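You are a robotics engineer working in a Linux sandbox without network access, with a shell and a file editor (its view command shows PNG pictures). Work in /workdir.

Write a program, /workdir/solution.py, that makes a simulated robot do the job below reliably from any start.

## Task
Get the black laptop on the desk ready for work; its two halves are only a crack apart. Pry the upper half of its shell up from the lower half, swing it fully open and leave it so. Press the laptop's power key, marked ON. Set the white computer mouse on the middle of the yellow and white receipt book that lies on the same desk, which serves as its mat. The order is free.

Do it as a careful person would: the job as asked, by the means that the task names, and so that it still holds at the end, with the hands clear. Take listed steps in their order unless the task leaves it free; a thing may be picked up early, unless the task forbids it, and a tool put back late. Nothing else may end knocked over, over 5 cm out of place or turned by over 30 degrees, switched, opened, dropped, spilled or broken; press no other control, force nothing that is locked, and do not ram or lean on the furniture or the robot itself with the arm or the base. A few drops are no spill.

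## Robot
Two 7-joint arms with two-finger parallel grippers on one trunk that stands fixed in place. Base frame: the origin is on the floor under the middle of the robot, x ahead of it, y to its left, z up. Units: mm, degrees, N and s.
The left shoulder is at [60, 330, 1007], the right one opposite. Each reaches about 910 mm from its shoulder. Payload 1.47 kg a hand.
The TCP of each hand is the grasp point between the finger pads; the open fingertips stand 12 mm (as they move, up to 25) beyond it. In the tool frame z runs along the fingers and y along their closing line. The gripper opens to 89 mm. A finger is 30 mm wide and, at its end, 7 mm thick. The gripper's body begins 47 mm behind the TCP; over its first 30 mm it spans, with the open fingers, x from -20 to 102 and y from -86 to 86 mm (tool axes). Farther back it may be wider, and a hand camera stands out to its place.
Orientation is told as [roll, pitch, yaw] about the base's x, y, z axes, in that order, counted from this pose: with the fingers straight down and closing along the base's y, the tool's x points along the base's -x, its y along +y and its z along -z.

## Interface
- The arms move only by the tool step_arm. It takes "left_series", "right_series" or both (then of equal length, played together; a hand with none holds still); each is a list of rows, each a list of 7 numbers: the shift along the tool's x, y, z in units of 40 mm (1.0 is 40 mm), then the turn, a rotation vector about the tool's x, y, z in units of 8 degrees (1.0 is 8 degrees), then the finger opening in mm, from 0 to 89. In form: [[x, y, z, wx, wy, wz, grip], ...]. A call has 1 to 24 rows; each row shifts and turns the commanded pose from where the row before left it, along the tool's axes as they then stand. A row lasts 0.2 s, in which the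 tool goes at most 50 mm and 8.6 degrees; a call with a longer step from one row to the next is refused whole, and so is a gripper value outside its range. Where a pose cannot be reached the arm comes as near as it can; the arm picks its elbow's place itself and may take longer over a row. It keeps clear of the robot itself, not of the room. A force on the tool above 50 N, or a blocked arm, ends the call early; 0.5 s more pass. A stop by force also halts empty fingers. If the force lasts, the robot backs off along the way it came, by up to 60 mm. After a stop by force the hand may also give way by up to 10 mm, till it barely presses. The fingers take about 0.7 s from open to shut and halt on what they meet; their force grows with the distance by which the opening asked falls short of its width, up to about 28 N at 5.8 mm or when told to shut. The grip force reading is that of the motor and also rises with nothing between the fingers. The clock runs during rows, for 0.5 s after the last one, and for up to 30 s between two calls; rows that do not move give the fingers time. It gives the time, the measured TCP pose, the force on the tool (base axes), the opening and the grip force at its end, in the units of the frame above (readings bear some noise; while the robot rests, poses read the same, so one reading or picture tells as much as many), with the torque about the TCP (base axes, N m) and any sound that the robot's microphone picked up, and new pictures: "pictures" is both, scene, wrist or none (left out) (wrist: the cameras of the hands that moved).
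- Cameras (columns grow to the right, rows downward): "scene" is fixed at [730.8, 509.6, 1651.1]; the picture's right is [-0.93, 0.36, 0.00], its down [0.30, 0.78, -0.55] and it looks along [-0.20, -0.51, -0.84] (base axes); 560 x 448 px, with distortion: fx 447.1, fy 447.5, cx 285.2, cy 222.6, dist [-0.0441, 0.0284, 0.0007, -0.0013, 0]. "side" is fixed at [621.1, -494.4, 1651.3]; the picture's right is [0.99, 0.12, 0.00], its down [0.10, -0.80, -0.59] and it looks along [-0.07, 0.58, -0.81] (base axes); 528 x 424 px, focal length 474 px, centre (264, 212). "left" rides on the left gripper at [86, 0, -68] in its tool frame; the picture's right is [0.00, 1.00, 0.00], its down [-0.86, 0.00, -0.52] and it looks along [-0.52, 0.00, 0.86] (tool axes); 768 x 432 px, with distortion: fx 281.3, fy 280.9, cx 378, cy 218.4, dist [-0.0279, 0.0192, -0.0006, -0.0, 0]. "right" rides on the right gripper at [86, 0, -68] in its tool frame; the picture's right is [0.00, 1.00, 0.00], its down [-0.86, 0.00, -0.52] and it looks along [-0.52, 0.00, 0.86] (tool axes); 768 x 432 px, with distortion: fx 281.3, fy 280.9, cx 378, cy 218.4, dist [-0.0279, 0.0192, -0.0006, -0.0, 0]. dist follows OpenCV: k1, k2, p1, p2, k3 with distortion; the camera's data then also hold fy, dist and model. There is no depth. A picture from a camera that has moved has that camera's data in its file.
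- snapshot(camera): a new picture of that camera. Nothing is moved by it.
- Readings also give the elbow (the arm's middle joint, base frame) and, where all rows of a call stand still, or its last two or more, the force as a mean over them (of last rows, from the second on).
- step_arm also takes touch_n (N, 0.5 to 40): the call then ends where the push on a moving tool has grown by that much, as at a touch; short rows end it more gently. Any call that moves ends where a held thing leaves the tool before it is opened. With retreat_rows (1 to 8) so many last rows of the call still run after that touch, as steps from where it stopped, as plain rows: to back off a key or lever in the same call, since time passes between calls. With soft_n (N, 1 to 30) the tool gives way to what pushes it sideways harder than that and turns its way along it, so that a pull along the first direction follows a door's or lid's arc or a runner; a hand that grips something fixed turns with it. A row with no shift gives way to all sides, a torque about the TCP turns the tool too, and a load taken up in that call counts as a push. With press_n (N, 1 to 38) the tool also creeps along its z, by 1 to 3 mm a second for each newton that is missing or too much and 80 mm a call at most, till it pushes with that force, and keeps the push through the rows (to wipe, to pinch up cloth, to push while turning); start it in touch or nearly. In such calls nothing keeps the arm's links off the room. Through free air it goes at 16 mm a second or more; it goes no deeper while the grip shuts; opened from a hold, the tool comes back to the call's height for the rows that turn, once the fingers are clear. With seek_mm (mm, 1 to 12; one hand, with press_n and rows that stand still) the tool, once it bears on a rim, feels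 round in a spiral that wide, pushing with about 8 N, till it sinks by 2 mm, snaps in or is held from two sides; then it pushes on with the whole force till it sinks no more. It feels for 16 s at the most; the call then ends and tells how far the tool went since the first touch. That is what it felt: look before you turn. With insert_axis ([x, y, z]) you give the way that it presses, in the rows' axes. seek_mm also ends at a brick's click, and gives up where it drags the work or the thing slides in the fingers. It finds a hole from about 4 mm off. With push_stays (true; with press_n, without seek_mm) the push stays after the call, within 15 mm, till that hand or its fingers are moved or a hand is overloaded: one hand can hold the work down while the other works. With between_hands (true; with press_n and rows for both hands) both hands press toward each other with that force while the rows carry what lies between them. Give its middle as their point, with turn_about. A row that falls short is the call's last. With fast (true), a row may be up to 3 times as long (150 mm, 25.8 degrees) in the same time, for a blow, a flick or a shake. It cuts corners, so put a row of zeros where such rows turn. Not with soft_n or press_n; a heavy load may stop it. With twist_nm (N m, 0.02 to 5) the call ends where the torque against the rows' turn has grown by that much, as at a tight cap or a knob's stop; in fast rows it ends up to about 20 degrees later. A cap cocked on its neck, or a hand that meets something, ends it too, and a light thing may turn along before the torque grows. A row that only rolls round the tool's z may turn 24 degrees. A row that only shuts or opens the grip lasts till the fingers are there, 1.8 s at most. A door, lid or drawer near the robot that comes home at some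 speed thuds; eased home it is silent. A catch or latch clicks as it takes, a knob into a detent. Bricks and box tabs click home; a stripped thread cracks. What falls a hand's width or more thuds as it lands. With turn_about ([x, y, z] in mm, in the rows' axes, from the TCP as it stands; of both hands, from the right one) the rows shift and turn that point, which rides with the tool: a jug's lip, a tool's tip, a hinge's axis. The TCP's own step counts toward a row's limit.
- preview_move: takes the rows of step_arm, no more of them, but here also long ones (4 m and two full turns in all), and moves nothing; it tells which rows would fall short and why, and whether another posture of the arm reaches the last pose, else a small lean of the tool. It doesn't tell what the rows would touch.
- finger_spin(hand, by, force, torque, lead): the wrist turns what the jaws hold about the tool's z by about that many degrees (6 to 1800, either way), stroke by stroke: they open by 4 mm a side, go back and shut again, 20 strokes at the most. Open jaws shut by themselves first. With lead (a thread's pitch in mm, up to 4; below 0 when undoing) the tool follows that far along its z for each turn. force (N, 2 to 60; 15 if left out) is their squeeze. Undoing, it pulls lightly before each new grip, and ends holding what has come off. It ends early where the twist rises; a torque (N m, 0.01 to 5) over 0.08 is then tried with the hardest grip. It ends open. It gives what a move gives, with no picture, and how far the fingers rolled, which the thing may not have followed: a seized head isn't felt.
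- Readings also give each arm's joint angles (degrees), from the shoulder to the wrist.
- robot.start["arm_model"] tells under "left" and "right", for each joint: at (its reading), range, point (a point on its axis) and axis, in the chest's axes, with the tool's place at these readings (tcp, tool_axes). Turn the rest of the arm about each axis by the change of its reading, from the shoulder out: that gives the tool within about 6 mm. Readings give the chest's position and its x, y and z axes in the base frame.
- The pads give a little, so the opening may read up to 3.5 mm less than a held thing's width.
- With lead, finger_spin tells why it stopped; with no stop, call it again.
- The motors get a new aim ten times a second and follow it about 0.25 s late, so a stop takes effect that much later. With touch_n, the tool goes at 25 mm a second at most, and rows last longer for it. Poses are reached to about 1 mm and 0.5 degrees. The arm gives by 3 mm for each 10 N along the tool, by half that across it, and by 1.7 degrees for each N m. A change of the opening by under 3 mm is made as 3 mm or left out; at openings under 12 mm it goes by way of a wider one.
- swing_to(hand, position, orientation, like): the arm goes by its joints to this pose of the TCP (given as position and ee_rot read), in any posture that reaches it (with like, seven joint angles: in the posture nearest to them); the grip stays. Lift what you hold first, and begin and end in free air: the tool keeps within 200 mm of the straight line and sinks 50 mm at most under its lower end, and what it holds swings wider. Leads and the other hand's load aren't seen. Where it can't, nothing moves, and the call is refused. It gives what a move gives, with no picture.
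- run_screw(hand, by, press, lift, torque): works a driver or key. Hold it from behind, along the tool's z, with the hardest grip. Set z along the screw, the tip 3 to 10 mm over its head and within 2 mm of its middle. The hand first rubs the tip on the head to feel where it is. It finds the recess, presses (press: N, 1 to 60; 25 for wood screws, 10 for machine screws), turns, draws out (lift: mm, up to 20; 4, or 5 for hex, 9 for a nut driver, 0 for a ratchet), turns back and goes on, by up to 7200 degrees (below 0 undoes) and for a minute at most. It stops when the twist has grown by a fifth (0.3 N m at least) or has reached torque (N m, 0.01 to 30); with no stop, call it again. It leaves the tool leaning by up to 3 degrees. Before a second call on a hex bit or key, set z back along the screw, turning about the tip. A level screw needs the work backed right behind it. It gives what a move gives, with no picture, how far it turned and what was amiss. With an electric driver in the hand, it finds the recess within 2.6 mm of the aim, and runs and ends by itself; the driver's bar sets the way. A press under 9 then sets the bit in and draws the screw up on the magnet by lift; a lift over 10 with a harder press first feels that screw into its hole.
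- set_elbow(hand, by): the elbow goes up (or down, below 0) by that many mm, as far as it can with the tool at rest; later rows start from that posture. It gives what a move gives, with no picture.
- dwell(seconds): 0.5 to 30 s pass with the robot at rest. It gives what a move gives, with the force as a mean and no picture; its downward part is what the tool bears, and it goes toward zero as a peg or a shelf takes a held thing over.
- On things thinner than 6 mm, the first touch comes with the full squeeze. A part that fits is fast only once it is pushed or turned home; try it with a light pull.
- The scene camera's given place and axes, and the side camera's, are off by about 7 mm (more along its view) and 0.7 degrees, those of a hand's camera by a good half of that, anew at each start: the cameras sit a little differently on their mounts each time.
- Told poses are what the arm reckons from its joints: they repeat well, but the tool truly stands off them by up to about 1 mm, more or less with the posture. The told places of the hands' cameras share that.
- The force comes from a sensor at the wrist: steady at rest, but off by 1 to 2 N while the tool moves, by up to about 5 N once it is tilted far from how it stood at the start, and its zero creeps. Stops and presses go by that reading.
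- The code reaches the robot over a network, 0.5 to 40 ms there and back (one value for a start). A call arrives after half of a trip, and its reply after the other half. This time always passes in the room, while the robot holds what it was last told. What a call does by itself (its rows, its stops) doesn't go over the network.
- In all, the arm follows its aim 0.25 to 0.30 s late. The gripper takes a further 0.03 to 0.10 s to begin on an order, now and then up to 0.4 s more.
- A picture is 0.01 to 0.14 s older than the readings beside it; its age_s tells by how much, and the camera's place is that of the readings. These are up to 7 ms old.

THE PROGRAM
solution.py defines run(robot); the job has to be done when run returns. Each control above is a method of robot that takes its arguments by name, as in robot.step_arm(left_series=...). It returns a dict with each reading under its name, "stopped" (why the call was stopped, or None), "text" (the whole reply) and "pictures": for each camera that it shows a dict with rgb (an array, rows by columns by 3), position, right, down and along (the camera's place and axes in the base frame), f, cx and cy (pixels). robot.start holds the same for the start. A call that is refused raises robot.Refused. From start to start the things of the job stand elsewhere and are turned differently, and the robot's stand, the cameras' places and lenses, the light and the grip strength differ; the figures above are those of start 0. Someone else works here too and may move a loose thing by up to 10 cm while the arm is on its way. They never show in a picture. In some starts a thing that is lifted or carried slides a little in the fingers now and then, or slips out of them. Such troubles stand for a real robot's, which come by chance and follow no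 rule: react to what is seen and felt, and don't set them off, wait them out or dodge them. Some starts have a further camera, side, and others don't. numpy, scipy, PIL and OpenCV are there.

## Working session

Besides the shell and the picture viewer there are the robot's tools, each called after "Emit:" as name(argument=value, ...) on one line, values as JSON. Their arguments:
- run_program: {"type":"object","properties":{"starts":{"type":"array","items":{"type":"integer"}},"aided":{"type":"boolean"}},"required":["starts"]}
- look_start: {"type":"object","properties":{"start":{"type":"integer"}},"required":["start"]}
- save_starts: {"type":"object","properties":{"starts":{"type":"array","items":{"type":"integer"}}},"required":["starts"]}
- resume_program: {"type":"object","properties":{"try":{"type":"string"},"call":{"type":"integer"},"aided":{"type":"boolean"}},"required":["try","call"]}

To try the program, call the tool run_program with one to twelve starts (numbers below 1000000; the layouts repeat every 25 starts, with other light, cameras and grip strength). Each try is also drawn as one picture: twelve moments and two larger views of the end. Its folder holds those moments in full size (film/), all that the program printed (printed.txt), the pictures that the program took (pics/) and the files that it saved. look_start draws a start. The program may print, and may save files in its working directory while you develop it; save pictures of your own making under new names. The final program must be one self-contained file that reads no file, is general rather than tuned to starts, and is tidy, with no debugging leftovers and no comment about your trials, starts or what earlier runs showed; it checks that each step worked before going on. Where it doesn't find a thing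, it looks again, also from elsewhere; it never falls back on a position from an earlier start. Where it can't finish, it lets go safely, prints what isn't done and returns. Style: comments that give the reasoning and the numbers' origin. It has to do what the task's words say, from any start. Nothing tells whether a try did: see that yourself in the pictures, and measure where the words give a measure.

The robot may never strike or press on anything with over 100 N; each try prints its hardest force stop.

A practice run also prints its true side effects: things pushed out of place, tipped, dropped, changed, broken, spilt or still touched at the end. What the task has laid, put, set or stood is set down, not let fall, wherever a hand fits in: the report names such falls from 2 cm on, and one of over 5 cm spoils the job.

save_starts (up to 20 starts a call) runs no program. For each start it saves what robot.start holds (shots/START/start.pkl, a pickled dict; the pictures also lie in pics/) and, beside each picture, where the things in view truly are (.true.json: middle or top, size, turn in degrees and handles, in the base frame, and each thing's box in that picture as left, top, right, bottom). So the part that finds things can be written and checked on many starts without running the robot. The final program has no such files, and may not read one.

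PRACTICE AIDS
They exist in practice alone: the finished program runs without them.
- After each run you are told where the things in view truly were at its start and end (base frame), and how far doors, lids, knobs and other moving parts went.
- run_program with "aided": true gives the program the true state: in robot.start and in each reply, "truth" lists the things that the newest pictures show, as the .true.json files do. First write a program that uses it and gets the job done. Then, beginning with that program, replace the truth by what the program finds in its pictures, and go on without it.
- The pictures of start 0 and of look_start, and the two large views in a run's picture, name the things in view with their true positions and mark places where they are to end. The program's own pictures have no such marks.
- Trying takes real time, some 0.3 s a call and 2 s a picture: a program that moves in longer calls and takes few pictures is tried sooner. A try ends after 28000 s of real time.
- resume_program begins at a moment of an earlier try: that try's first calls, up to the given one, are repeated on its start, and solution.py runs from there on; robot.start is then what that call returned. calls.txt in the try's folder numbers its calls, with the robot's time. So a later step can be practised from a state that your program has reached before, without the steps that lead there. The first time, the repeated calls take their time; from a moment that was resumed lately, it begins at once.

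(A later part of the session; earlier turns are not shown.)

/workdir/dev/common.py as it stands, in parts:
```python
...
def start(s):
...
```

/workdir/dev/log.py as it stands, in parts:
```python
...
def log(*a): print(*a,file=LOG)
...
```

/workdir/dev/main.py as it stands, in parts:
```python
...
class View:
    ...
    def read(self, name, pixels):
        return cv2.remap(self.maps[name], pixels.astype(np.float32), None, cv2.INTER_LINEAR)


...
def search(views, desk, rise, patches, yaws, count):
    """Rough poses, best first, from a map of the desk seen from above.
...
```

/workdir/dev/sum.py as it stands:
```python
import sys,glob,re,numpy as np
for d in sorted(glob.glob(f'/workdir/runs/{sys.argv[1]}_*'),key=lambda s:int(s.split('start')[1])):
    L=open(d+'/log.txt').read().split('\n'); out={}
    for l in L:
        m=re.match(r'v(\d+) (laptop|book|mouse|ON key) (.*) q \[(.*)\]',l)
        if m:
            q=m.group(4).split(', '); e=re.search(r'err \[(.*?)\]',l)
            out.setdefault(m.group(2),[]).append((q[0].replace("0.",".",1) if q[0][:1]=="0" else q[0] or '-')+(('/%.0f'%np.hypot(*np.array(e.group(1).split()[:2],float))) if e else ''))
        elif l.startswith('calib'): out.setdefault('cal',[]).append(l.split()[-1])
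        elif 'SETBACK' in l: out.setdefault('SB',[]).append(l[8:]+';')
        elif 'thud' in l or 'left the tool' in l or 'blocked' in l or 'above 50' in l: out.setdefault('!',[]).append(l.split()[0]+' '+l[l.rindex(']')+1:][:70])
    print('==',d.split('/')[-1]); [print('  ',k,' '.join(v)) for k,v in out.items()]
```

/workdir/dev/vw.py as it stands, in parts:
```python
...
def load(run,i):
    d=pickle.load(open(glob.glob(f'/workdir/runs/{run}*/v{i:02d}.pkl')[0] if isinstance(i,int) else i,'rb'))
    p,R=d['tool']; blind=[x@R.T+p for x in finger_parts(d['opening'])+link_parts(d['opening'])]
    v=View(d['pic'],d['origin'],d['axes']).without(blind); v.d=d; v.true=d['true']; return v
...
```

Emit:
run_program(starts=[1000,1002,1004,1006,1008,1009,1010,1011], aided=true)

```text
start 1000: the program ran to its end; ended at 263 s after 182 calls; force stops 0; side effects: none; picture: runs/018_start1000/film.png
truly, at the start (base frame, mm): laptop lid middle [718.0, -14.0, 784.0], turned to 10.0 degrees (shut 0.0, open 95.0); wireless mouse middle [690.0, -211.0, 760.0], turned 85.0 degrees; receipt book middle [716.0, 214.0, 755.0], turned -96.0 degrees
truly, at the end (base frame, mm): laptop lid middle [839.0, -3.0, 866.0], turned to 95.0 degrees (shut 0.0, open 95.0); laptop power key middle [816.0, -125.0, 760.0], slid to -0.0 (shut 0.0, open 2.0); wireless mouse middle [714.0, 214.0, 770.0], turned 80.0 degrees; receipt book middle [716.0, 214.0, 755.0], turned -96.0 degrees; left mouse button middle [742.0, 222.0, 784.0], slid to -0.0 (shut 0.0, open 2.0); laptop z key middle [729.0, 78.0, 760.0], slid to -0.0 (shut 0.0, open 2.0); laptop space key middle [696.0, -13.0, 760.0], slid to -0.0 (shut 0.0, open 2.0); laptop x key middle [730.0, 57.0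, 760.0], slid to -0.0 (shut 0.0, open 2.0); laptop a key middle [749.0, 85.0, 760.0], slid to -0.0 (shut 0.0, open 2.0); laptop c key middle [732.0, 37.0, 760.0], slid to -0.0 (shut 0.0, open 2.0); laptop m key middle [737.0, -45.0, 760.0], slid to -0.0 (shut 0.0, open 2.0); laptop s key middle [750.0, 64.0, 760.0], slid to -0.0 (shut 0.0, open 2.0); laptop n key middle [736.0, -25.0, 760.0], slid to -0.0 (shut 0.0, open 2.0); laptop l key middle [760.0, -79.0, 760.0], slid to -0.0 (shut 0.0, open 2.0); laptop v key middle [733.0, 16.0, 760.0], slid to -0.0 (shut 0.0, open 2.0); laptop d key middle [752.0, 44.0, 760.0], slid to -0.0 (shut 0.0, open 2.0)
truly, parts that move: laptop lid turns from 0 (shut) to 95 (open) degrees: 10 at the start, 9.8 to 95 on the way, 95 at the end; left mouse button slides from 0 (shut) to 2 (open) mm: -0 at the start, -0 to -0 on the way, -0 at the end; computer power key slides from 0 (shut) to 2 (open) mm: -0 at the start, -0 to -0 on the way, -0 at the end; computer screen turns from -6 (shut) to 8 (open) degrees: -0 at the start, -0 to -0 on the way, -0 at the end; printer power key slides from 0 (shut) to 2 (open) mm: -0 at the start, -0 to -0 on the way, -0 at the end; printer copy key slides from 0 (shut) to 2 (open) mm: -0 at the start, -0 to -0 on the way, -0 at the end; printer test page key slides from 0 (shut) to 2 (open) mm: -0 at the start, -0 to -0 on the way, -0 at the end; speaker power key slides from 0 (shut) to 2 (open) mm: -0 at the start, -0 to -0 on the way, -0 at the end
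Looking again: test drop.
Looking again: the mouse was held up on its way.
The laptop is open and on, and the mouse is on the book.

start 1002: the program ran to its end; ended at 239 s after 174 calls; force stops 0; side effects: none; picture: runs/018_start1002/film.png
truly, at the start (base frame, mm): laptop lid middle [668.0, -14.0, 784.0], turned to 10.0 degrees (shut 0.0, open 95.0); wireless mouse middle [649.0, -271.0, 760.0], turned -57.0 degrees; receipt book middle [616.0, 213.0, 755.0], turned -94.0 degrees
truly, at the end (base frame, mm): laptop lid middle [782.0, -9.0, 866.0], turned to 95.0 degrees (shut 0.0, open 95.0); laptop power key middle [756.0, -130.0, 760.0], slid to -0.0 (shut 0.0, open 2.0); wireless mouse middle [615.0, 214.0, 770.0], turned -102.0 degrees; receipt book middle [616.0, 213.0, 755.0], turned -94.0 degrees; left mouse button middle [586.0, 208.0, 784.0], slid to -0.0 (shut 0.0, open 2.0); printer power key middle [711.0, 396.0, 864.0], slid to -0.0 (shut 0.0, open 2.0); printer copy key middle [737.0, 396.0, 864.0], slid to -0.0 (shut 0.0, open 2.0); keyboard a key middle [534.0, -512.0, 764.0], slid to -0.0 (shut 0.0, open 2.0); keyboard q key middle [556.0, -507.0, 764.0], slid to -0.0 (shut 0.0, open 2.0); keyboard z key middle [513.0, -520.0, 764.0], slid to -0.0 (shut 0.0, open 2.0); keyboard one key middle [577.0, -500.0, 764.0], slid to -0.0 (shut 0.0, open 2.0); printer test page key middle [763.0, 396.0, 864.0], slid to -0.0 (shut 0.0, open 2.0); keyboard s key middle [534.0, -532.0, 764.0], slid to -0.0 (shut 0.0, open 2.0); keyboard w key middle [556.0, -527.0, 764.0], slid to -0.0 (shut 0.0, open 2.0); keyboard esc key middle [598.0, -508.0, 764.0], slid to -0.0 (shut 0.0, open 2.0); keyboard two key middle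 [577.0, -520.0, 764.0], slid to -0.0 (shut 0.0, open 2.0)
truly, parts that move: laptop lid turns from 0 (shut) to 95 (open) degrees: 10 at the start, 9.8 to 95 on the way, 95 at the end; left mouse button slides from 0 (shut) to 2 (open) mm: -0 at the start, -0 to -0 on the way, -0 at the end; computer power key slides from 0 (shut) to 2 (open) mm: -0 at the start, -0 to -0 on the way, -0 at the end; computer screen turns from -6 (shut) to 8 (open) degrees: -0 at the start, -0 to -0 on the way, -0 at the end; power strip switch turns from -12 (shut) to 12 (open) degrees: 12 at the start, 12 to 12 on the way, 12 at the end; speaker power key slides from 0 (shut) to 2 (open) mm: -0 at the start, -0 to -0 on the way, -0 at the end; speaker play key slides from 0 (shut) to 2 (open) mm: -0 at the start, -0 to -0 on the way, -0 at the end; speaker softer key slides from 0 (shut) to 2 (open) mm: -0 at the start, -0 to -0 on the way, -0 at the end
Looking again: test drop.
The laptop is open and on, and the mouse is on the book.

start 1004: the program ran to its end; ended at 253 s after 174 calls; force stops 0; side effects: none; picture: runs/018_start1004/film.png
truly, at the start (base frame, mm): laptop lid middle [718.0, -14.0, 784.0], turned to 10.0 degrees (shut 0.0, open 95.0); wireless mouse middle [691.0, -264.0, 760.0], turned 148.0 degrees; receipt book middle [710.0, 235.0, 755.0], turned 0.0 degrees
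truly, at the end (base frame, mm): laptop lid middle [837.0, -5.0, 866.0], turned to 95.0 degrees (shut 0.0, open 95.0); laptop power key middle [813.0, -127.0, 760.0], slid to -0.0 (shut 0.0, open 2.0); wireless mouse middle [708.0, 235.0, 770.0], turned -96.0 degrees; receipt book middle [710.0, 235.0, 755.0], turned 0.0 degrees; left mouse button middle [680.0, 226.0, 784.0], slid to -0.0 (shut 0.0, open 2.0); printer power key middle [761.0, 396.0, 864.0], slid to -0.0 (shut 0.0, open 2.0); keyboard z key middle [563.0, -520.0, 764.0], slid to -0.0 (shut 0.0, open 2.0); keyboard a key middle [584.0, -512.0, 764.0], slid to -0.0 (shut 0.0, open 2.0); keyboard q key middle [606.0, -507.0, 764.0], slid to -0.0 (shut 0.0, open 2.0); keyboard one key middle [627.0, -500.0, 764.0], slid to -0.0 (shut 0.0, open 2.0); printer copy key middle [787.0, 396.0, 864.0], slid to -0.0 (shut 0.0, open 2.0); keyboard x key middle [563.0, -540.0, 764.0], slid to -0.0 (shut 0.0, open 2.0); keyboard s key middle [584.0, -532.0, 764.0], slid to -0.0 (shut 0.0, open 2.0); keyboard w key middle [606.0, -527.0, 764.0], slid to -0.0 (shut 0.0, open 2.0); keyboard two key middle [627.0, -520.0, 764.0], slid to -0.0 (shut 0.0, open 2.0); keyboard esc key middle [648.0, -508.0, 764.0], slid to -0.0 (shut 0.0, open 2.0)
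truly, parts that move: laptop lid turns from 0 (shut) to 95 (open) degrees: 10 at the start, 9.8 to 95 on the way, 95 at the end; left mouse button slides from 0 (shut) to 2 (open) mm: -0 at the start, -0 to -0 on the way, -0 at the end; computer power key slides from 0 (shut) to 2 (open) mm: -0 at the start, -0 to -0 on the way, -0 at the end; computer screen turns from -6 (shut) to 8 (open) degrees: -0 at the start, -0 to -0 on the way, -0 at the end; printer power key slides from 0 (shut) to 2 (open) mm: -0 at the start, -0 to -0 on the way, -0 at the end; printer copy key slides from 0 (shut) to 2 (open) mm: -0 at the start, -0 to -0 on the way, -0 at the end; printer test page key slides from 0 (shut) to 2 (open) mm: -0 at the start, -0 to -0 on the way, -0 at the end; printer head cleaning key slides from 0 (shut) to 2 (open) mm: -0 at the start, -0 to -0 on the way, -0 at the end
Looking again: test drop.
The laptop is open and on, and the mouse is on the book.

start 1006: the program ran to its end; ended at 225 s after 159 calls; force stops 0; side effects: none; picture: runs/018_start1006/film.png
truly, at the start (base frame, mm): laptop lid middle [668.0, -14.0, 784.0], turned to 10.0 degrees (shut 0.0, open 95.0); wireless mouse middle [637.0, -274.0, 760.0], turned -90.0 degrees; receipt book middle [660.0, 235.0, 755.0], turned 0.0 degrees
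truly, at the end (base frame, mm): laptop lid middle [786.0, -5.0, 866.0], turned to 95.0 degrees (shut 0.0, open 95.0); laptop power key middle [763.0, -127.0, 760.0], slid to -0.0 (shut 0.0, open 2.0); wireless mouse middle [659.0, 235.0, 770.0], turned -99.0 degrees; receipt book middle [660.0, 235.0, 755.0], turned 0.0 degrees; left mouse button middle [631.0, 226.0, 784.0], slid to -0.0 (shut 0.0, open 2.0); laptop z key middle [678.0, 77.0, 760.0], slid to -0.0 (shut 0.0, open 2.0); laptop x key middle [679.0, 56.0, 760.0], slid to -0.0 (shut 0.0, open 2.0); laptop space key middle [644.0, -13.0, 760.0], slid to -0.0 (shut 0.0, open 2.0); laptop a key middle [698.0, 84.0, 760.0], slid to -0.0 (shut 0.0, open 2.0); laptop m key middle [685.0, -46.0, 760.0], slid to -0.0 (shut 0.0, open 2.0); laptop c key middle [680.0, 36.0, 760.0], slid to -0.0 (shut 0.0, open 2.0); laptop s key middle [699.0, 63.0, 760.0], slid to -0.0 (shut 0.0, open 2.0); laptop l key middle [707.0, -80.0, 760.0], slid to -0.0 (shut 0.0, open 2.0); laptop q key middle [718.0, 91.0, 760.0], slid to -0.0 (shut 0.0, open 2.0); laptop n key middle [684.0, -26.0, 760.0], slid to -0.0 (shut 0.0, open 2.0); laptop k key middle [706.0, -59.0, 760.0], slid to -0.0 (shut 0.0, open 2.0)
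truly, parts that move: laptop lid turns from 0 (shut) to 95 (open) degrees: 10 at the start, 9.8 to 95 on the way, 95 at the end; left mouse button slides from 0 (shut) to 2 (open) mm: -0 at the start, -0 to -0 on the way, -0 at the end; computer power key slides from 0 (shut) to 2 (open) mm: -0 at the start, -0 to -0 on the way, -0 at the end; computer screen turns from -6 (shut) to 8 (open) degrees: -0 at the start, -0 to -0 on the way, -0 at the end; printer power key slides from 0 (shut) to 2 (open) mm: -0 at the start, -0 to -0 on the way, -0 at the end; printer copy key slides from 0 (shut) to 2 (open) mm: -0 at the start, -0 to -0 on the way, -0 at the end; printer test page key slides from 0 (shut) to 2 (open) mm: -0 at the start, -0 to -0 on the way, -0 at the end; printer head cleaning key slides from 0 (shut) to 2 (open) mm: -0 at the start, -0 to -0 on the way, -0 at the end
Looking again: the mouse is not seen.
Looking again: test drop.
The laptop is open and on, and the mouse is on the book.

start 1008: the program ran to its end; ended at 270 s after 189 calls; force stops 0; side effects: none; picture: runs/018_start1008/film.png
truly, at the start (base frame, mm): laptop lid middle [668.0, -14.0, 784.0], turned to 10.0 degrees (shut 0.0, open 95.0); wireless mouse middle [650.0, -257.0, 760.0], turned 144.0 degrees; receipt book middle [660.0, 235.0, 755.0], turned 0.0 degrees
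truly, at the end (base frame, mm): laptop lid middle [780.0, -11.0, 866.0], turned to 95.0 degrees (shut 0.0, open 95.0); laptop power key middle [752.0, -132.0, 760.0], slid to -0.0 (shut 0.0, open 2.0); wireless mouse middle [661.0, 237.0, 770.0], turned -100.0 degrees; receipt book middle [660.0, 235.0, 755.0], turned 0.0 degrees; left mouse button middle [632.0, 229.0, 784.0], slid to -0.0 (shut 0.0, open 2.0); laptop z key middle [674.0, 74.0, 760.0], slid to -0.0 (shut 0.0, open 2.0); laptop space key middle [637.0, -14.0, 760.0], slid to -0.0 (shut 0.0, open 2.0); laptop x key middle [675.0, 54.0, 760.0], slid to -0.0 (shut 0.0, open 2.0); laptop a key middle [695.0, 81.0, 760.0], slid to -0.0 (shut 0.0, open 2.0); laptop m key middle [677.0, -49.0, 760.0], slid to -0.0 (shut 0.0, open 2.0); laptop l key middle [698.0, -83.0, 760.0], slid to -0.0 (shut 0.0, open 2.0); laptop c key middle [675.0, 33.0, 760.0], slid to -0.0 (shut 0.0, open 2.0); laptop s key middle [695.0, 60.0, 760.0], slid to -0.0 (shut 0.0, open 2.0); laptop k key middle [698.0, -63.0, 760.0], slid to -0.0 (shut 0.0, open 2.0); laptop n key middle [677.0, -28.0, 760.0], slid to -0.0 (shut 0.0, open 2.0); laptop q key middle [715.0, 87.0, 760.0], slid to -0.0 (shut 0.0, open 2.0)
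truly, parts that move: laptop lid turns from 0 (shut) to 95 (open) degrees: 10 at the start, 9.8 to 95 on the way, 95 at the end; left mouse button slides from 0 (shut) to 2 (open) mm: -0 at the start, -0 to -0 on the way, -0 at the end; computer power key slides from 0 (shut) to 2 (open) mm: -0 at the start, -0 to -0 on the way, -0 at the end; computer screen turns from -6 (shut) to 8 (open) degrees: -0 at the start, -0 to -0 on the way, -0 at the end; printer power key slides from 0 (shut) to 2 (open) mm: -0 at the start, -0 to -0 on the way, -0 at the end; printer copy key slides from 0 (shut) to 2 (open) mm: -0 at the start, -0 to -0 on the way, -0 at the end; printer test page key slides from 0 (shut) to 2 (open) mm: -0 at the start, -0 to -0 on the way, -0 at the end; speaker power key slides from 0 (shut) to 2 (open) mm: -0 at the start, -0 to -0 on the way, -0 at the end
Looking again: the mouse is not seen.
Looking again: test drop.
The laptop is open and on, and the mouse is on the book.

start 1009: the program ran to its end; ended at 252 s after 175 calls; force stops 0; side effects: none; picture: runs/018_start1009/film.png
truly, at the start (base frame, mm): laptop lid middle [718.0, 36.0, 784.0], turned to 10.0 degrees (shut 0.0, open 95.0); wireless mouse middle [656.0, -211.0, 760.0], turned 154.0 degrees; receipt book middle [694.0, 291.0, 755.0], turned -93.0 degrees
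truly, at the end (base frame, mm): laptop lid middle [837.0, 46.0, 866.0], turned to 95.0 degrees (shut 0.0, open 95.0); laptop power key middle [814.0, -76.0, 760.0], slid to -0.0 (shut 0.0, open 2.0); wireless mouse middle [693.0, 292.0, 770.0], turned -92.0 degrees; receipt book middle [694.0, 291.0, 755.0], turned -93.0 degrees; left mouse button middle [666.0, 281.0, 785.0], slid to -0.0 (shut 0.0, open 2.0); keyboard z key middle [563.0, -470.0, 764.0], slid to -0.0 (shut 0.0, open 2.0); keyboard a key middle [584.0, -462.0, 764.0], slid to -0.0 (shut 0.0, open 2.0); keyboard q key middle [606.0, -457.0, 764.0], slid to -0.0 (shut 0.0, open 2.0); keyboard x key middle [563.0, -490.0, 764.0], slid to -0.0 (shut 0.0, open 2.0); keyboard s key middle [584.0, -482.0, 764.0], slid to -0.0 (shut 0.0, open 2.0); keyboard one key middle [627.0, -450.0, 764.0], slid to -0.0 (shut 0.0, open 2.0); keyboard w key middle [606.0, -477.0, 764.0], slid to -0.0 (shut 0.0, open 2.0); keyboard two key middle [627.0, -470.0, 764.0], slid to -0.0 (shut 0.0, open 2.0); keyboard c key middle [563.0, -510.0, 764.0], slid to -0.0 (shut 0.0, open 2.0); keyboard d key middle [584.0, -502.0, 764.0], slid to -0.0 (shut 0.0, open 2.0); keyboard esc key middle [648.0, -458.0, 764.0], slid to -0.0 (shut 0.0, open 2.0)
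truly, parts that move: laptop lid turns from 0 (shut) to 95 (open) degrees: 10 at the start, 9.8 to 95 on the way, 95 at the end; left mouse button slides from 0 (shut) to 2 (open) mm: -0 at the start, -0 to -0 on the way, -0 at the end; keyboard one key slides from 0 (shut) to 2 (open) mm: -0 at the start, -0 to -0 on the way, -0 at the end; keyboard q key slides from 0 (shut) to 2 (open) mm: -0 at the start, -0 to -0 on the way, -0 at the end; keyboard a key slides from 0 (shut) to 2 (open) mm: -0 at the start, -0 to -0 on the way, -0 at the end; keyboard z key slides from 0 (shut) to 2 (open) mm: -0 at the start, -0 to -0 on the way, -0 at the end; computer power key slides from 0 (shut) to 2 (open) mm: -0 at the start, -0 to -0 on the way, -0 at the end; keyboard esc key slides from 0 (shut) to 2 (open) mm: -0 at the start, -0 to -0 on the way, -0 at the end
Looking again: test drop.
The laptop is open and on, and the mouse is on the book.

start 1010: the program ran to its end; ended at 246 s after 175 calls; force stops 0; side effects: none; picture: runs/018_start1010/film.png
truly, at the start (base frame, mm): laptop lid middle [718.0, -14.0, 784.0], turned to 10.0 degrees (shut 0.0, open 95.0); wireless mouse middle [627.0, -359.0, 760.0], turned 132.0 degrees; receipt book middle [710.0, 235.0, 755.0], turned 0.0 degrees; left mouse button middle [638.0, -332.0, 774.0], slid to -0.0 (shut 0.0, open 2.0)
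truly, at the end (base frame, mm): laptop lid middle [830.0, -10.0, 866.0], turned to 95.0 degrees (shut 0.0, open 95.0); laptop power key middle [803.0, -131.0, 760.0], slid to -0.0 (shut 0.0, open 2.0); wireless mouse middle [708.0, 236.0, 770.0], turned 84.0 degrees; receipt book middle [710.0, 235.0, 755.0], turned 0.0 degrees; printer power key middle [761.0, 396.0, 864.0], slid to -0.0 (shut 0.0, open 2.0); keyboard z key middle [563.0, -520.0, 764.0], slid to -0.0 (shut 0.0, open 2.0); keyboard a key middle [584.0, -512.0, 764.0], slid to -0.0 (shut 0.0, open 2.0); left mouse button middle [736.0, 246.0, 784.0], slid to -0.0 (shut 0.0, open 2.0); keyboard q key middle [606.0, -507.0, 764.0], slid to -0.0 (shut 0.0, open 2.0); keyboard one key middle [627.0, -500.0, 764.0], slid to -0.0 (shut 0.0, open 2.0); printer copy key middle [787.0, 396.0, 864.0], slid to -0.0 (shut 0.0, open 2.0); keyboard x key middle [563.0, -540.0, 764.0], slid to -0.0 (shut 0.0, open 2.0); keyboard s key middle [584.0, -532.0, 764.0], slid to -0.0 (shut 0.0, open 2.0); keyboard w key middle [606.0, -527.0, 764.0], slid to -0.0 (shut 0.0, open 2.0); keyboard two key middle [627.0, -520.0, 764.0], slid to -0.0 (shut 0.0, open 2.0); keyboard esc key middle [648.0, -508.0, 764.0], slid to -0.0 (shut 0.0, open 2.0)
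truly, parts that move: laptop lid turns from 0 (shut) to 95 (open) degrees: 10 at the start, 9.8 to 95 on the way, 95 at the end; left mouse button slides from 0 (shut) to 2 (open) mm: -0 at the start, -0 to -0 on the way, -0 at the end; computer power key slides from 0 (shut) to 2 (open) mm: -0 at the start, -0 to -0 on the way, -0 at the end; computer screen turns from -6 (shut) to 8 (open) degrees: -0 at the start, -0 to -0 on the way, -0 at the end; printer power key slides from 0 (shut) to 2 (open) mm: -0 at the start, -0 to -0 on the way, -0 at the end; printer copy key slides from 0 (shut) to 2 (open) mm: -0 at the start, -0 to -0 on the way, -0 at the end; printer test page key slides from 0 (shut) to 2 (open) mm: -0 at the start, -0 to -0 on the way, -0 at the end; printer head cleaning key slides from 0 (shut) to 2 (open) mm: -0 at the start, -0 to -0 on the way, -0 at the end
Looking again: test drop.
The laptop is open and on, and the mouse is on the book.

start 1011: the program ran to its end; ended at 198 s after 137 calls; force stops 0; side effects: none; picture: runs/018_start1011/film.png
truly, at the start (base frame, mm): laptop lid middle [668.0, -14.0, 784.0], turned to 10.0 degrees (shut 0.0, open 95.0); wireless mouse middle [593.0, -238.0, 760.0], turned 89.0 degrees; receipt book middle [660.0, 235.0, 755.0], turned 0.0 degrees
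truly, at the end (base frame, mm): laptop lid middle [781.0, -10.0, 866.0], turned to 95.0 degrees (shut 0.0, open 95.0); laptop power key middle [753.0, -131.0, 760.0], slid to -0.0 (shut 0.0, open 2.0); wireless mouse middle [660.0, 234.0, 770.0], turned 81.0 degrees; receipt book middle [660.0, 235.0, 755.0], turned 0.0 degrees; printer power key middle [711.0, 396.0, 864.0], slid to -0.0 (shut 0.0, open 2.0); left mouse button middle [688.0, 243.0, 784.0], slid to -0.0 (shut 0.0, open 2.0); printer copy key middle [737.0, 396.0, 864.0], slid to -0.0 (shut 0.0, open 2.0); keyboard a key middle [534.0, -512.0, 764.0], slid to -0.0 (shut 0.0, open 2.0); keyboard q key middle [556.0, -507.0, 764.0], slid to -0.0 (shut 0.0, open 2.0); keyboard z key middle [513.0, -520.0, 764.0], slid to -0.0 (shut 0.0, open 2.0); keyboard one key middle [577.0, -500.0, 764.0], slid to -0.0 (shut 0.0, open 2.0); printer test page key middle [763.0, 396.0, 864.0], slid to -0.0 (shut 0.0, open 2.0); keyboard s key middle [534.0, -532.0, 764.0], slid to -0.0 (shut 0.0, open 2.0); keyboard w key middle [556.0, -527.0, 764.0], slid to -0.0 (shut 0.0, open 2.0); keyboard esc key middle [598.0, -508.0, 764.0], slid to -0.0 (shut 0.0, open 2.0); keyboard two key middle [577.0, -520.0, 764.0], slid to -0.0 (shut 0.0, open 2.0)
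truly, parts that move: laptop lid turns from 0 (shut) to 95 (open) degrees: 10 at the start, 9.8 to 95 on the way, 95 at the end; left mouse button slides from 0 (shut) to 2 (open) mm: -0 at the start, -0 to -0 on the way, -0 at the end; computer power key slides from 0 (shut) to 2 (open) mm: -0 at the start, -0 to -0 on the way, -0 at the end; computer screen turns from -6 (shut) to 8 (open) degrees: -0 at the start, -0 to -0 on the way, -0 at the end; printer copy key slides from 0 (shut) to 2 (open) mm: -0 at the start, -0 to -0 on the way, -0 at the end; printer test page key slides from 0 (shut) to 2 (open) mm: -0 at the start, -0 to -0 on the way, -0 at the end; printer head cleaning key slides from 0 (shut) to 2 (open) mm: -0 at the start, -0 to -0 on the way, -0 at the end; speaker softer key slides from 0 (shut) to 2 (open) mm: -0 at the start, -0 to -0 on the way, -0 at the end
Looking again: test drop.
The laptop is open and on, and the mouse is on the book.
```

```bash
cd /workdir; python dev/sum.py 018 | grep -v "cal\|ON key"; grep -B22 -A12 "SETBACK the mouse was held" runs/018_start1000/log.txt | cut -c1-190
```

```text
== 018_start1000
   laptop .89/1 .83/3 .69/2 .65/2 .58/1 .64/1 .71/1
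   book 1.0/2 .99/3 .99/2 .93/1 .97/2
   mouse .88/4 .95/1 .79/1 .94/6 .97/2 .98/2 .98/1 .98/1 .96/1 .97/2
   SB test drop; the mouse was held up on its way;
== 018_start1002
   laptop .93/2 .83/2 .67/1 .65/1 .66/1 .61/1 .66/1
   book 1.0/1 1.0/1 .88/1 .91/2 .97/1
   mouse .65/2 .94/1 .93/1 .86/1 .89/1 .85/1 1.02/1 .74/1 .66/1 .77/0
   SB test drop;
== 018_start1004
   laptop .91/2 .73/1 .53/3 .57/3 .56/3 .63/2 .62/1
   book .99/3 1.0/4 1.0/5 .88/2 .9/5
   mouse .76/1 .98/1 .81/1 1.0/2 .89/2 .8/2 .72/1 .93/3 .93/2 1.05/6
   SB test drop;
== 018_start1006
   laptop .96/1 .85/3 .54/1 .53/1 .59/1 .62/1 .62/1
   book 1.0/3 1.0/4 .97/2 .83/2 .92/3
   mouse .98/2 .98/2 - 1.0/3 .98/3 .67/1 1.03/3 .91/2 .84/1 1.08/4
   SB the mouse is not seen; test drop;
== 018_start1008
   laptop .94/2 .78/12 .63/1 .68/2 .66/1 .65/1 .6/1 .65/1
   book .99/3 .99/3 1.0/4 1.0/2 .77/2 .92/2
   mouse 1.0/4 .98/1 .97/1 1.0/3 .8/3 - 1.0/2 .89/1 .69/1 .97/4 .93/3 .93/3 1.08/3
   SB the mouse is not seen; test drop;
== 018_start1009
   laptop .95/1 .88/2 .69/0 .69/0 .67/0 .66/1 .6/0
   book .99/1 .99/1 1.0/1 .95/0 .99/0
   mouse 1.0/2 .98/1 .99/1 1.0/2 .97/0 .89/1 .73/3 .93/1 .93/1 .99/0
   SB test drop;
== 018_start1010
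   laptop .97/1 .79/3 .71/2 .7/2 .7/2 .7/2 .69/2
   book 1.0/4 1.0/4 .93/4 .81/3 .9/4
   mouse .81/3 .94/1 .76/1 .92/4 .97/2 .98/1 .72/7 .71/2 .64/2 .84/4
   SB test drop;
== 018_start1011
   laptop .65/2 .78/2 .56/3 .52/3 .54/2 .59/3
   book 1.0/2 .97/2 .93/3 .91/2
   mouse .95/1 .95/0 .93/1 1.07/3 .78/1 .75/0 .9/4
   SB test drop;
v14 laptop [728.5  -9.9 750.2   3.9  94.9] err [-0.3  1.   0.2 -0.1 -0.1] q [0.58]
  letters 94 True [3215, 3174]
v14 book [713.6 215.3 750.2 353.6] err [ -2.4   1.3   0.2 359.6] q [0.99, 0.99, 0.83]
v14 mouse [ 653.9 -182.7  762.1   26.7] err [-6.1 -0.7  5.1 -0.3] q [0.94, 0.94, 0.88, 0.88, 0.86]
       157.3 swing l  [449.6 430.3 999.9] F [-0.3 -0.6 -0.6] op 88.7 q [ -1 -39 -18 162   2  18 -20]  
       159.7 swing r  [ 559.5 -210.2  926.7] F [-0.1 -0.2  0. ] op 88.7 q [ 93 -16 -82 150   0 -11 -22]  
       160.7 step_ r  [ 559.2 -210.2  926.7] F [-0.2 -0.3  0.2] op 68.0 q [ 93 -16 -82 150   0 -11 -22]  
       162.6 step_ r  [ 601.8 -209.4  855. ] F [-0.1  0.1  0.2] op 68.0 q [ 139  -26 -127  142    7  -21  -34]  
v15 mouse [ 658.7 -180.5  758.    26.7] err [-1.3  1.5  1.  -0.3] q [0.97]
       165.2 step_ r  [ 635.1 -192.7  820.8] F [ 0.3 -0.2  0. ] op 68.0 q [ 152  -35 -137  133   11  -24  -38]  
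v16 mouse [ 660.2 -180.1  755.6   26.5] err [ 0.2  1.9 -1.4 -0.5] q [0.98]
       168.1 step_ r {'touch_n': 4} [ 655.8 -182.8  810.6] F [ 0.  -0.3  0.1] op 68.0 q [ 158  -38 -141  128   14  -22  -40]  
       170.5 step_ r {'touch_n': 4} [ 655.9 -182.7  784.6] F [-0.2  0.1  0. ] op 68.0 q [ 159  -42 -142  127   12  -26  -41]  
       172.2 step_ r  [ 656.  -182.   785.8] F [-0.4 -0.8  4.1] op 54.1 q [ 159  -42 -142  127   12  -26  -41]  
       174.0 step_ r  [ 655.8 -181.9  804.6] F [-0.1  0.  -0.6] op 54.1 q [ 158  -39 -141  128   14  -24  -40]  
       175.2 step_ r {'touch_n': 5} [ 653.9 -184.3  806.3] F [-0.1 -0.5 -0.2] op 54.1 q [ 169  -38 -145  126   36  -31  -44]  
v17 held [ 0.7  0.5 -1.4 -0.2] err [ 1.   1.6 -2.2 -0.3] 0.95
       181.7 step_ r {'touch_n': 5} [645.7 -67.1 807.2] F [ 0.  -0.4 -0.5] op 54.1 q [ 170  -50 -128  113   55  -36  -74]  
       184.7 step_ r {'touch_n': 5} [640.8  -7.8 807.1] F [ 0.1 -0.1 -0.6] op 54.1 q [ 175  -56 -124  104   61  -38  -86]  
v18 held [ 0.1  0.1  0.7 -0.4] err [ 1.3  1.  -1.7 -1.4] 0.93
       189.2 step_ r {'touch_n': 5} [637.8  53.3 806.4] F [ 0.1 -0.2 -0.9] op 54.1 q [ 175  -89  -91   87   54  -62 -121]  
       190.0 step_ r {'touch_n': 5} [637.5  53.8 806.9] F [-0.2 -0.3 -0.4] op 54.1 q [ 175  -87  -92   88   55  -60 -120]  
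SETBACK the mouse was held up on its way
       193.7 step_ r {'touch_n': 3} [637.8  54.1 792.6] F [ 0.2 -0.2  0.9] op 54.1 q [ 175  -88  -94   88   53  -60 -119] stopped in row 10 (right hand): TOUCH now  
       194.8 step_ r {'touch_n': 3} [637.8  54.1 792.6] F [0.2 0.  0.8] op 54.1 q [ 175  -88  -94   88   53  -60 -118] stopped in row 3 (right hand): TOUCH now l 
       195.8 step_ r  [637.8  54.2 792.5] F [ 0.2 -0.3  0.4] op 70.0 q [ 175  -88  -94   88   53  -60 -118]  
       197.6 step_ r  [595.9  26.1 841.4] F [ 0.2 -0.3 -0.1] op 70.0 q [ 167  -85  -89  104   54  -67 -114]  
       199.6 step_ r  [596.9  25.7 909.9] F [-0.2  0.1  0. ] op 70.0 q [ 168  -80  -83  100   63  -70 -120]  
       206.0 swing r  [ 529.8 -149.9 1010.5] F [-0.1 -0.2  0.2] op 70.0 q [-24 -22  42 151 -24  -6  40]  
       207.0 step_ r  [ 529.9 -149.8 1010.5] F [ 0.1 -0.2  0.1] op 88.7 q [-23 -22  41 151 -24  -6  40]  
       208.9 swing l  [ 529.9  150.  1010.4] F [-0.5 -0.6 -1.2] op 88.7 q [-24 -22  43 151 -17  -6  34]  
  letters 6 True [2957, 2704]
  letters 31 True [3685, 3874]
v21 laptop [727.8 -10.  750.2   4.1  95.1] err [-1.   0.9  0.2  0.1  0.1] q [0.64, 0.4]
  letters 95 True [3217, 3148]
```

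```bash
cd /workdir && python - <<'E'
import glob,re,numpy as np
seen=set()
for d in sorted(glob.glob('runs/01[2-8]_*')):
    L=open(d+'/log.txt').read().split('\n')
    for i,l in enumerate(L):
        if ' swing ' in l and i+2<len(L) and re.search(r'op 6[78]\.\d',L[i+1]) and ' step_ ' in L[i+1]:
            q=lambda s:np.array(re.search(r'q \[(.*?)\]',s).group(1).split(),int)
            pos=re.search(r'\[(.*?)\]',l).group(1)
            nxt=[x for x in L[i+1:i+12] if 'op 5' in x and ' q [' in x]
            q0=q(l); 
            if q0[1]<12 or abs(q0[2])>40: print(d[5:],l.split()[2],np.array(pos.split(),float).round(),q0,q(nxt[0]) if nxt else None)
E
```

```text
012_start0 r [ 587. -205.  916.] [ -8  17  42 127  87 -35 -65] [ -3  47  31 111  56 -38 -51]
012_start11 r [ 490. -236.  915.] [-40 -24  52 164 -24 -14  44] None
012_start11 r [ 496. -311.  914.] [-24 -12  13 163 -44 -21  31] [-18  33  21 143   3 -39 -16]
012_start14 r [ 526. -238.  916.] [ 14  -4 -16 155 -46 -19  29] [ 16  35 -15 133 -31 -37  20]
012_start21 r [ 481. -157.  915.] [-40 -28  64 158 -28  -7  61] None
012_start21 r [ 495. -243.  915.] [ 23 -10   4 161  49 -20 -30] [ 17  31  -4 142   6 -38   2]
013_start1 r [ 565. -292.  934.] [ 42  11 -40 112   8  60  80] [ 32  34 -30 109  24  43  70]
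013_start4 r [ 620. -335.  934.] [-40  26  47  98 -20  66 -46] [-30  44  36  95 -32  50 -38]
013_start5 r [ 618. -262.  935.] [-35  28  51  97 -23  67 -53] [-26  48  40  92 -37  54 -49]
013_start6 r [ 535. -274.  916.] [-10  -4  30 154  45 -18 -27] None
013_start6 r [ 488. -223.  916.] [ 24 -11   4 162  41 -20 -25] [ 20  31  -5 143   5 -38   3]
014_start12 r [ 589. -213.  934.] [-34  23  53 103 -20  64 -67] [-22  44  40  99 -34  50 -60]
014_start5 r [ 618. -264.  934.] [-34  27  50  97 -22  66 -56] [-25  47  39  93 -36  53 -50]
014_start7 r [ 517. -357.  916.] [-30  -8  14 159 -41 -20  29] [-20  33  17 140   2 -36 -13]
014_start7 r [ 509. -267.  916.] [ 46 -10 -24 159  49 -21 -37] [ 32  36 -30 139 -19 -39  28]
014_start9 r [ 634. -272.  934.] [-27  27  41  93 -19  67 -47] [-19  47  31  89 -29  53 -42]
015_start12 r [ 587. -214.  934.] [-33  23  52 103 -20  64 -67] [-22  44  40  99 -36  50 -60]
015_start16 r [ 589. -312.  914.] [-22   4  17 147 -24 -16  15] None
015_start16 r [ 544. -248.  915.] [-28  -3  28 153 -36 -18  25] [ -9  37  19 132   4 -32 -17]
015_start17 r [ 576. -352.  934.] [-42  14  43 110 -11  61 -69] [-32  37  33 107 -28  45 -57]
015_start19 r [ 535. -295.  934.] [ 43   4 -40 119   3  58  87] [ 35  30 -32 117  24  39  73]
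015_start20 r [ 559. -253.  934.] [-17   9  28 112  -5  59 -38] [-10  31  19 110 -15  41 -32]
016_start24 r [ 544. -205.  933.] [ 11   7   4 114  -1  59 -36] [ 13  29   0 112   0  38 -37]
017_start1000 r [ 585. -206.  915.] [-11  18  46 128  85 -36 -64] [ -6  49  35 111  56 -40 -53]
017_start1000 r [ 555. -207.  926.] [ 92 -18 -81 150   2 -10 -27] [ 154  -43 -138  128   10  -24  -44]
017_start1000 r [ 554. -201.  926.] [ 93 -14 -84 150 -16 -11  -8] [ 158  -41 -144  129    1  -24  -34]
017_start1000 r [ 553. -198.  926.] [ 93 -14 -81 151  -2 -11 -19] [ 156  -42 -140  129    8  -25  -41]
017_start1000 r [ 555. -200.  926.] [ 94 -17 -82 150   0 -10 -25] [ 155  -43 -139  129    9  -24  -43]
017_start1000 r [ 552. -197.  926.] [ 94 -17 -86 150 -19 -10  -9] [ 158  -41 -144  128   -2  -23  -32]
017_start1001 r [ 564. -290.  934.] [ 41  11 -39 112   8  60  79] [ 31  34 -29 110  24  43  70]
017_start1002 l [544. 143. 944.] [ 20  10   1 108   0  62  10] None
017_start1002 l [544. 142. 944.] [ 23  10  -2 108   0  62  11] None
017_start1002 l [543. 141. 934.] [ 20  11   1 109   0  60   8] None
017_start1002 l [544. 142. 944.] [ 19  10   2 108   0  62  11] None
017_start1002 l [541. 142. 934.] [ 20  11   2 109  -1  60   7] None
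017_start1005 r [ 618. -267.  934.] [-36  28  52  97 -24  67 -56] [-26  48  41  93 -37  53 -50]
017_start1006 r [ 534. -275.  915.] [  4  -4  15 155  41 -19 -25] None
017_start1006 r [ 537. -214.  915.] [ 27  -2  -2 153  39 -19 -26] [ 14  35   0 132   6 -33  -2]
017_start1006 l [538. 167. 935.] [ 35   9 -17 112   3  60  51] [ 31  28 -14 113  10  40  45]
017_start1006 l [534. 164. 934.] [ 39   8 -21 113   4  59  42] None
017_start1006 l [533. 168. 934.] [ 36   8 -18 113   3  59  48] None
017_start1006 l [535. 168. 934.] [ 35   8 -16 113   3  59  51] None
017_start1006 l [533. 165. 934.] [ 37   8 -19 113   3  59  42] None
017_start1006 l [531. 169. 934.] [ 31   7 -13 114   2  59  48] None
017_start1006 l [531. 171. 935.] [ 34   7 -16 114   2  59  53] None
018_start1000 r [ 585. -205.  914.] [ -7  16  42 128  85 -34 -64] [ -5  48  34 111  56 -40 -53]
018_start1000 r [ 560. -210.  927.] [ 93 -16 -82 150   0 -11 -22] [ 159  -42 -142  127   12  -26  -41]
018_start1002 l [548. 139. 946.] [ 21  11   0 106   0  62  -2] [ 20  31   0 106   0  43  -2]
018_start1006 r [ 533. -274.  915.] [ -1  -4  21 154  45 -19 -28] None
018_start1006 r [ 487. -317.  915.] [ 35 -16 -20 165  44 -20 -36] [ 30  36 -35 143 -23 -43  30]
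018_start1006 l [527. 172. 943.] [ 39   6 -21 115   2  60  54] [ 33  28 -17 114  13  39  46]
018_start1011 r [ 492. -236.  915.] [-40 -23  51 163 -24 -14  43] [-121  -44  128  142  -21  -38   51]
018_start1011 l [531. 182. 940.] [ 51   7 -35 114   5  60  61] [ 42  30 -27 113  20  42  52]
```

```bash
cd /workdir && python - <<'E'
import glob,re,numpy as np,pickle
s=pickle.load(open(glob.glob('shots/0/start.pkl')[0],'rb'))
for j in s['arm_model']['right']['joints'] if 'joints' in s['arm_model']['right'] else [s['arm_model']['right']]: print(j)
# extremes of joints over all logs
Q=[]
for d in sorted(glob.glob('runs/01[3-8]_*')):
    q=np.array([re.search(r' q \[(.*?)\]',l).group(1).split() for l in open(d+'/log.txt') if ' F [' in l],int)
    if abs(q[:,0]).max()>100 or abs(q[:,2]).max()>100 or abs(q[:,4]).max()>100: print(d,q.min(0),q.max(0))
E
grep -n "def \|^class" dev/kin.py | head
```

```text
{'at': [57.56, -28.23, -20.71, 120.74, -9.65, 85.99, -140.17], 'range': [[-175.0, 175.0], [-116.0, 118.0], [-175.0, 175.0], [-3.0, 181.0], [-175.0, 175.0], [-95.0, 178.0], [-175.0, 175.0]], 'point': [[60.0, -330.0, 0.0], [60.0, -330.0, 0.0], [-14.3, -447.0, 258.2], [24.5, -420.4, 281.4], [299.4, -208.2, 333.6], [299.4, -208.2, 333.6], [357.7, -159.5, 236.6]], 'axis': [[0.0, 0.0, 1.0], [-0.8439, 0.5365, 0.0], [-0.2537, -0.3992, 0.8811], [-0.6223, 0.7647, 0.1672], [0.7662, 0.6388, -0.07], [-0.6404, 0.7681, 0.0], [-0.0001, -0.0001, -1.0]], 'slides': [False, False, False, False, False, False, False], 'tcp': [357.7, -159.5, 86.8], 'tool_axes': [[-1.0, 0.0003, 0.0001], [0.0003, 1.0, -0.0001], [-0.0001, -0.0001, -1.0]]}
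runs/013_start2 [-145  -48  -18   67  -28  -77 -141] [ 48  60 158 169  32  62 137]
runs/014_start8 [-146  -49  -18   69  -26  -77 -143] [ 51  58 160 164  31  63 134]
runs/017_start1000 [ -54  -89 -150   70  -34  -71 -142] [176  61  72 169  85  70 141]
runs/017_start1002 [-145  -49  -19   65  -28  -77 -143] [ 48  60 159 169  31  64 134]
runs/017_start1006 [-148  -49  -21   93  -28  -78 -141] [ 41  54 161 169  45  60 134]
runs/018_start1000 [ -55  -89 -145   70  -32  -71 -142] [175  62  72 169  85  71 138]
runs/018_start1002 [-146  -48  -18   66  -28  -77 -142] [ 48  60 160 169  31  62 135]
runs/018_start1008 [-145  -49  -27   62  -28  -76 -142] [ 70  69 158 169  32  62 136]
runs/018_start1011 [-145  -49  -35   91  -58  -76 -141] [ 51  53 176 169  32  60 136]
7:def fk(h,q,pts=False):
16:def ik(h,p,R,q0,w=0.02):
18:    def f(q):
23:def ori(az,tilt,roll=0):
26:def track(h,q,p1,R1,n=12):
```

```bash
cd /workdir && grep -n -B3 -A3 "q \[-1[0-9][0-9] " runs/014_start8/log.txt | cut -c1-170 | head -40; echo; grep -n "q \[-1[0-9][0-9] " runs/018_start1011/log.txt | cut -c1-170 | tail -22
```

```text
49-v05 ON key [ 753.7 -130.   762. ] err [-2.3 -0.   2. ] q [0.95, 0.93]
50-       81.3 step_ r  [ 500.4 -189.6  984.8] F [-0.5  0.5  0.2] op 0.0 q [-25 -25  42 163 -10 -20  27]  
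51-       84.1 swing r  [ 553.6 -131.   934.7] F [-0.1  0.1  0.1] op 0.0 q [-62 -14  84 141 -20   3 134]  
52:       85.8 step_ r  [ 673.2 -128.8  853.9] F [-0.2  0.7  0. ] op 0.0 q [-132  -31  148  119  -10   -4  124]  
53:       88.1 step_ r {'touch_n': 6} [ 709.2 -130.8  830. ] F [-0.3  0.4  0.1] op 0.0 q [-140  -38  156  111   -8   -3  121]  
54-v06 ON key [ 756.7 -129.9  762. ] err [0.7 0.1 2. ] q [0.93]
55:       91.7 step_ r {'touch_n': 6} [ 743.5 -130.8  796.2] F [-0.4  0.5  0.3] op 0.0 q [-146  -46  160  101   -7   -4  120]  
56:       93.0 step_ r {'touch_n': 6} [ 746.3 -130.1  787.9] F [-0.1  0.7  0.5] op 0.0 q [-146  -48  159  100   -7   -4  120]  
57:       95.6 step_ r {'touch_n': 8} [ 746.6 -130.   781.5] F [-2.   0.2  4.1] op 0.0 q [-146  -49  159  100   -6   -4  120]  click
58:       96.9 step_ r  [ 746.5 -130.6  793.3] F [-0.2  0.6  0. ] op 0.0 q [-146  -47  159  100   -6   -3  119]  
59:       98.8 step_ r  [ 701.1 -132.3  847. ] F [-0.1  0.8  0.1] op 0.0 q [-139  -34  154  113  -12   -2  124]  
60:       100.3 step_ r  [ 600.3 -132.1  909.9] F [0.  0.5 0. ] op 0.0 q [-101  -18  120  134  -15    0  129]  
61-       103.1 swing r  [ 500.  -189.7  984.7] F [-0.7  1.3 -0.4] op 0.0 q [-24 -25  42 163 -11 -20  28]  
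62-       104.4 step_ r  [ 499.6 -190.2  984.9] F [-0.6  0.8 -0.1] op 88.7 q [-23 -25  41 163 -11 -20  27]  
63-  letters 12 True [2819, 2898]

54:       91.8 step_ r {'touch_n': 6} [ 739.4 -131.8  797. ] F [ 0.1  0.1 -0.1] op 0.0 q [-144  -46  158  102   -8   -4  121]  
55:       93.2 step_ r {'touch_n': 6} [ 743.4 -131.5  787.9] F [-0.2 -0.2  0.2] op 0.0 q [-145  -48  158  101   -7   -4  121]  
56:       95.7 step_ r {'touch_n': 8} [ 743.3 -132.   781. ] F [-1.7 -0.5  4.2] op 0.0 q [-145  -49  158  101   -7   -5  121]  click
57:       97.0 step_ r  [ 742.7 -132.2  793.5] F [-0.2  0.1 -0.4] op 0.0 q [-145  -47  158  101   -7   -4  121]  
58:       98.9 step_ r  [ 698.2 -132.7  847.4] F [-0.1  0.  -0.2] op 0.0 q [-138  -34  153  114  -13   -3  126]  
59:       100.4 step_ r  [ 599.6 -133.3  910.6] F [-0.2  0.4 -0.3] op 0.0 q [-100  -17  119  134  -17    0  131]  
73:       115.8 step_ r  [ 565.7 -237.1  813. ] F [0.  0.1 0.1] op 67.5 q [-112  -36  121  148  -20  -34   48]  
75:       118.3 step_ r {'touch_n': 4} [ 588.3 -237.4  804.8] F [-0.1  0.3  0.2] op 67.5 q [-119  -38  125  143  -23  -34   50]  
76:       120.7 step_ r {'touch_n': 4} [ 588.1 -237.7  778.2] F [-0.4  0.4 -0.3] op 67.5 q [-121  -44  128  142  -21  -38   51]  
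77:       122.1 step_ r  [ 587.9 -237.7  778.3] F [-0.3  0.6 -0.3] op 55.7 q [-121  -44  128  142  -21  -38   51]  
78:       124.0 step_ r  [ 588.1 -237.7  802.8] F [-0.1  0.3 -0.8] op 55.7 q [-119  -39  125  143  -23  -35   50]  
79:       125.9 step_ r {'touch_n': 5} [ 590.5 -203.7  802.4] F [-0.1  0.6 -0.6] op 55.7 q [-126  -39  129  139  -35  -41   47]  
81:       132.3 step_ r {'touch_n': 5} [588.2 -85.6 803. ] F [-0.2  0.3 -0.8] op 55.7 q [-120  -39  134  132  -37  -36   49]  
82:       135.6 step_ r {'touch_n': 5} [586.5 -16.9 803.7] F [ 0.  -0.2 -0.5] op 55.7 q [-120  -40  139  124  -40  -32   51]  
84:       142.0 step_ r {'touch_n': 5} [583.5 102.8 804. ] F [-0.3  0.1 -0.6] op 55.7 q [-125  -44  153  107  -49  -22   56]  
85:       145.2 step_ r {'touch_n': 5} [582.2 167.  804.7] F [-0.3  0.1 -0.9] op 55.7 q [-134  -47  168   96  -55  -13   56]  
87:       147.1 step_ r  [581.8 166.7 804.4] F [-0.3  0.1 -0.1] op 66.6 q [-134  -47  168   96  -55  -13   56]  
88:       148.2 step_ r  [581.2 166.7 834.2] F [-0.1  0.3  0.2] op 66.6 q [-140  -43  176   97  -57   -8   53]  
89:       149.2 step_ r  [582.1 167.1 834.1] F [-0.2  0.5  0.1] op 48.3 q [-140  -43  176   97  -57   -8   53]  
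91:       150.1 step_ r  [582.1 167.1 834.1] F [-0.4  0.3  0.2] op 70.4 q [-140  -43  176   97  -57   -8   53]  
92:       151.8 step_ r  [545.5 131.9 883.6] F [-0.2  0.2 -0.4] op 70.4 q [-140  -29  175  111  -58   -9   53]  
93:       152.5 step_ r  [545.2 132.7 891.9] F [-0.1  0.1  0.2] op 70.4 q [-138  -28  175  114  -43   -9   40]  
```

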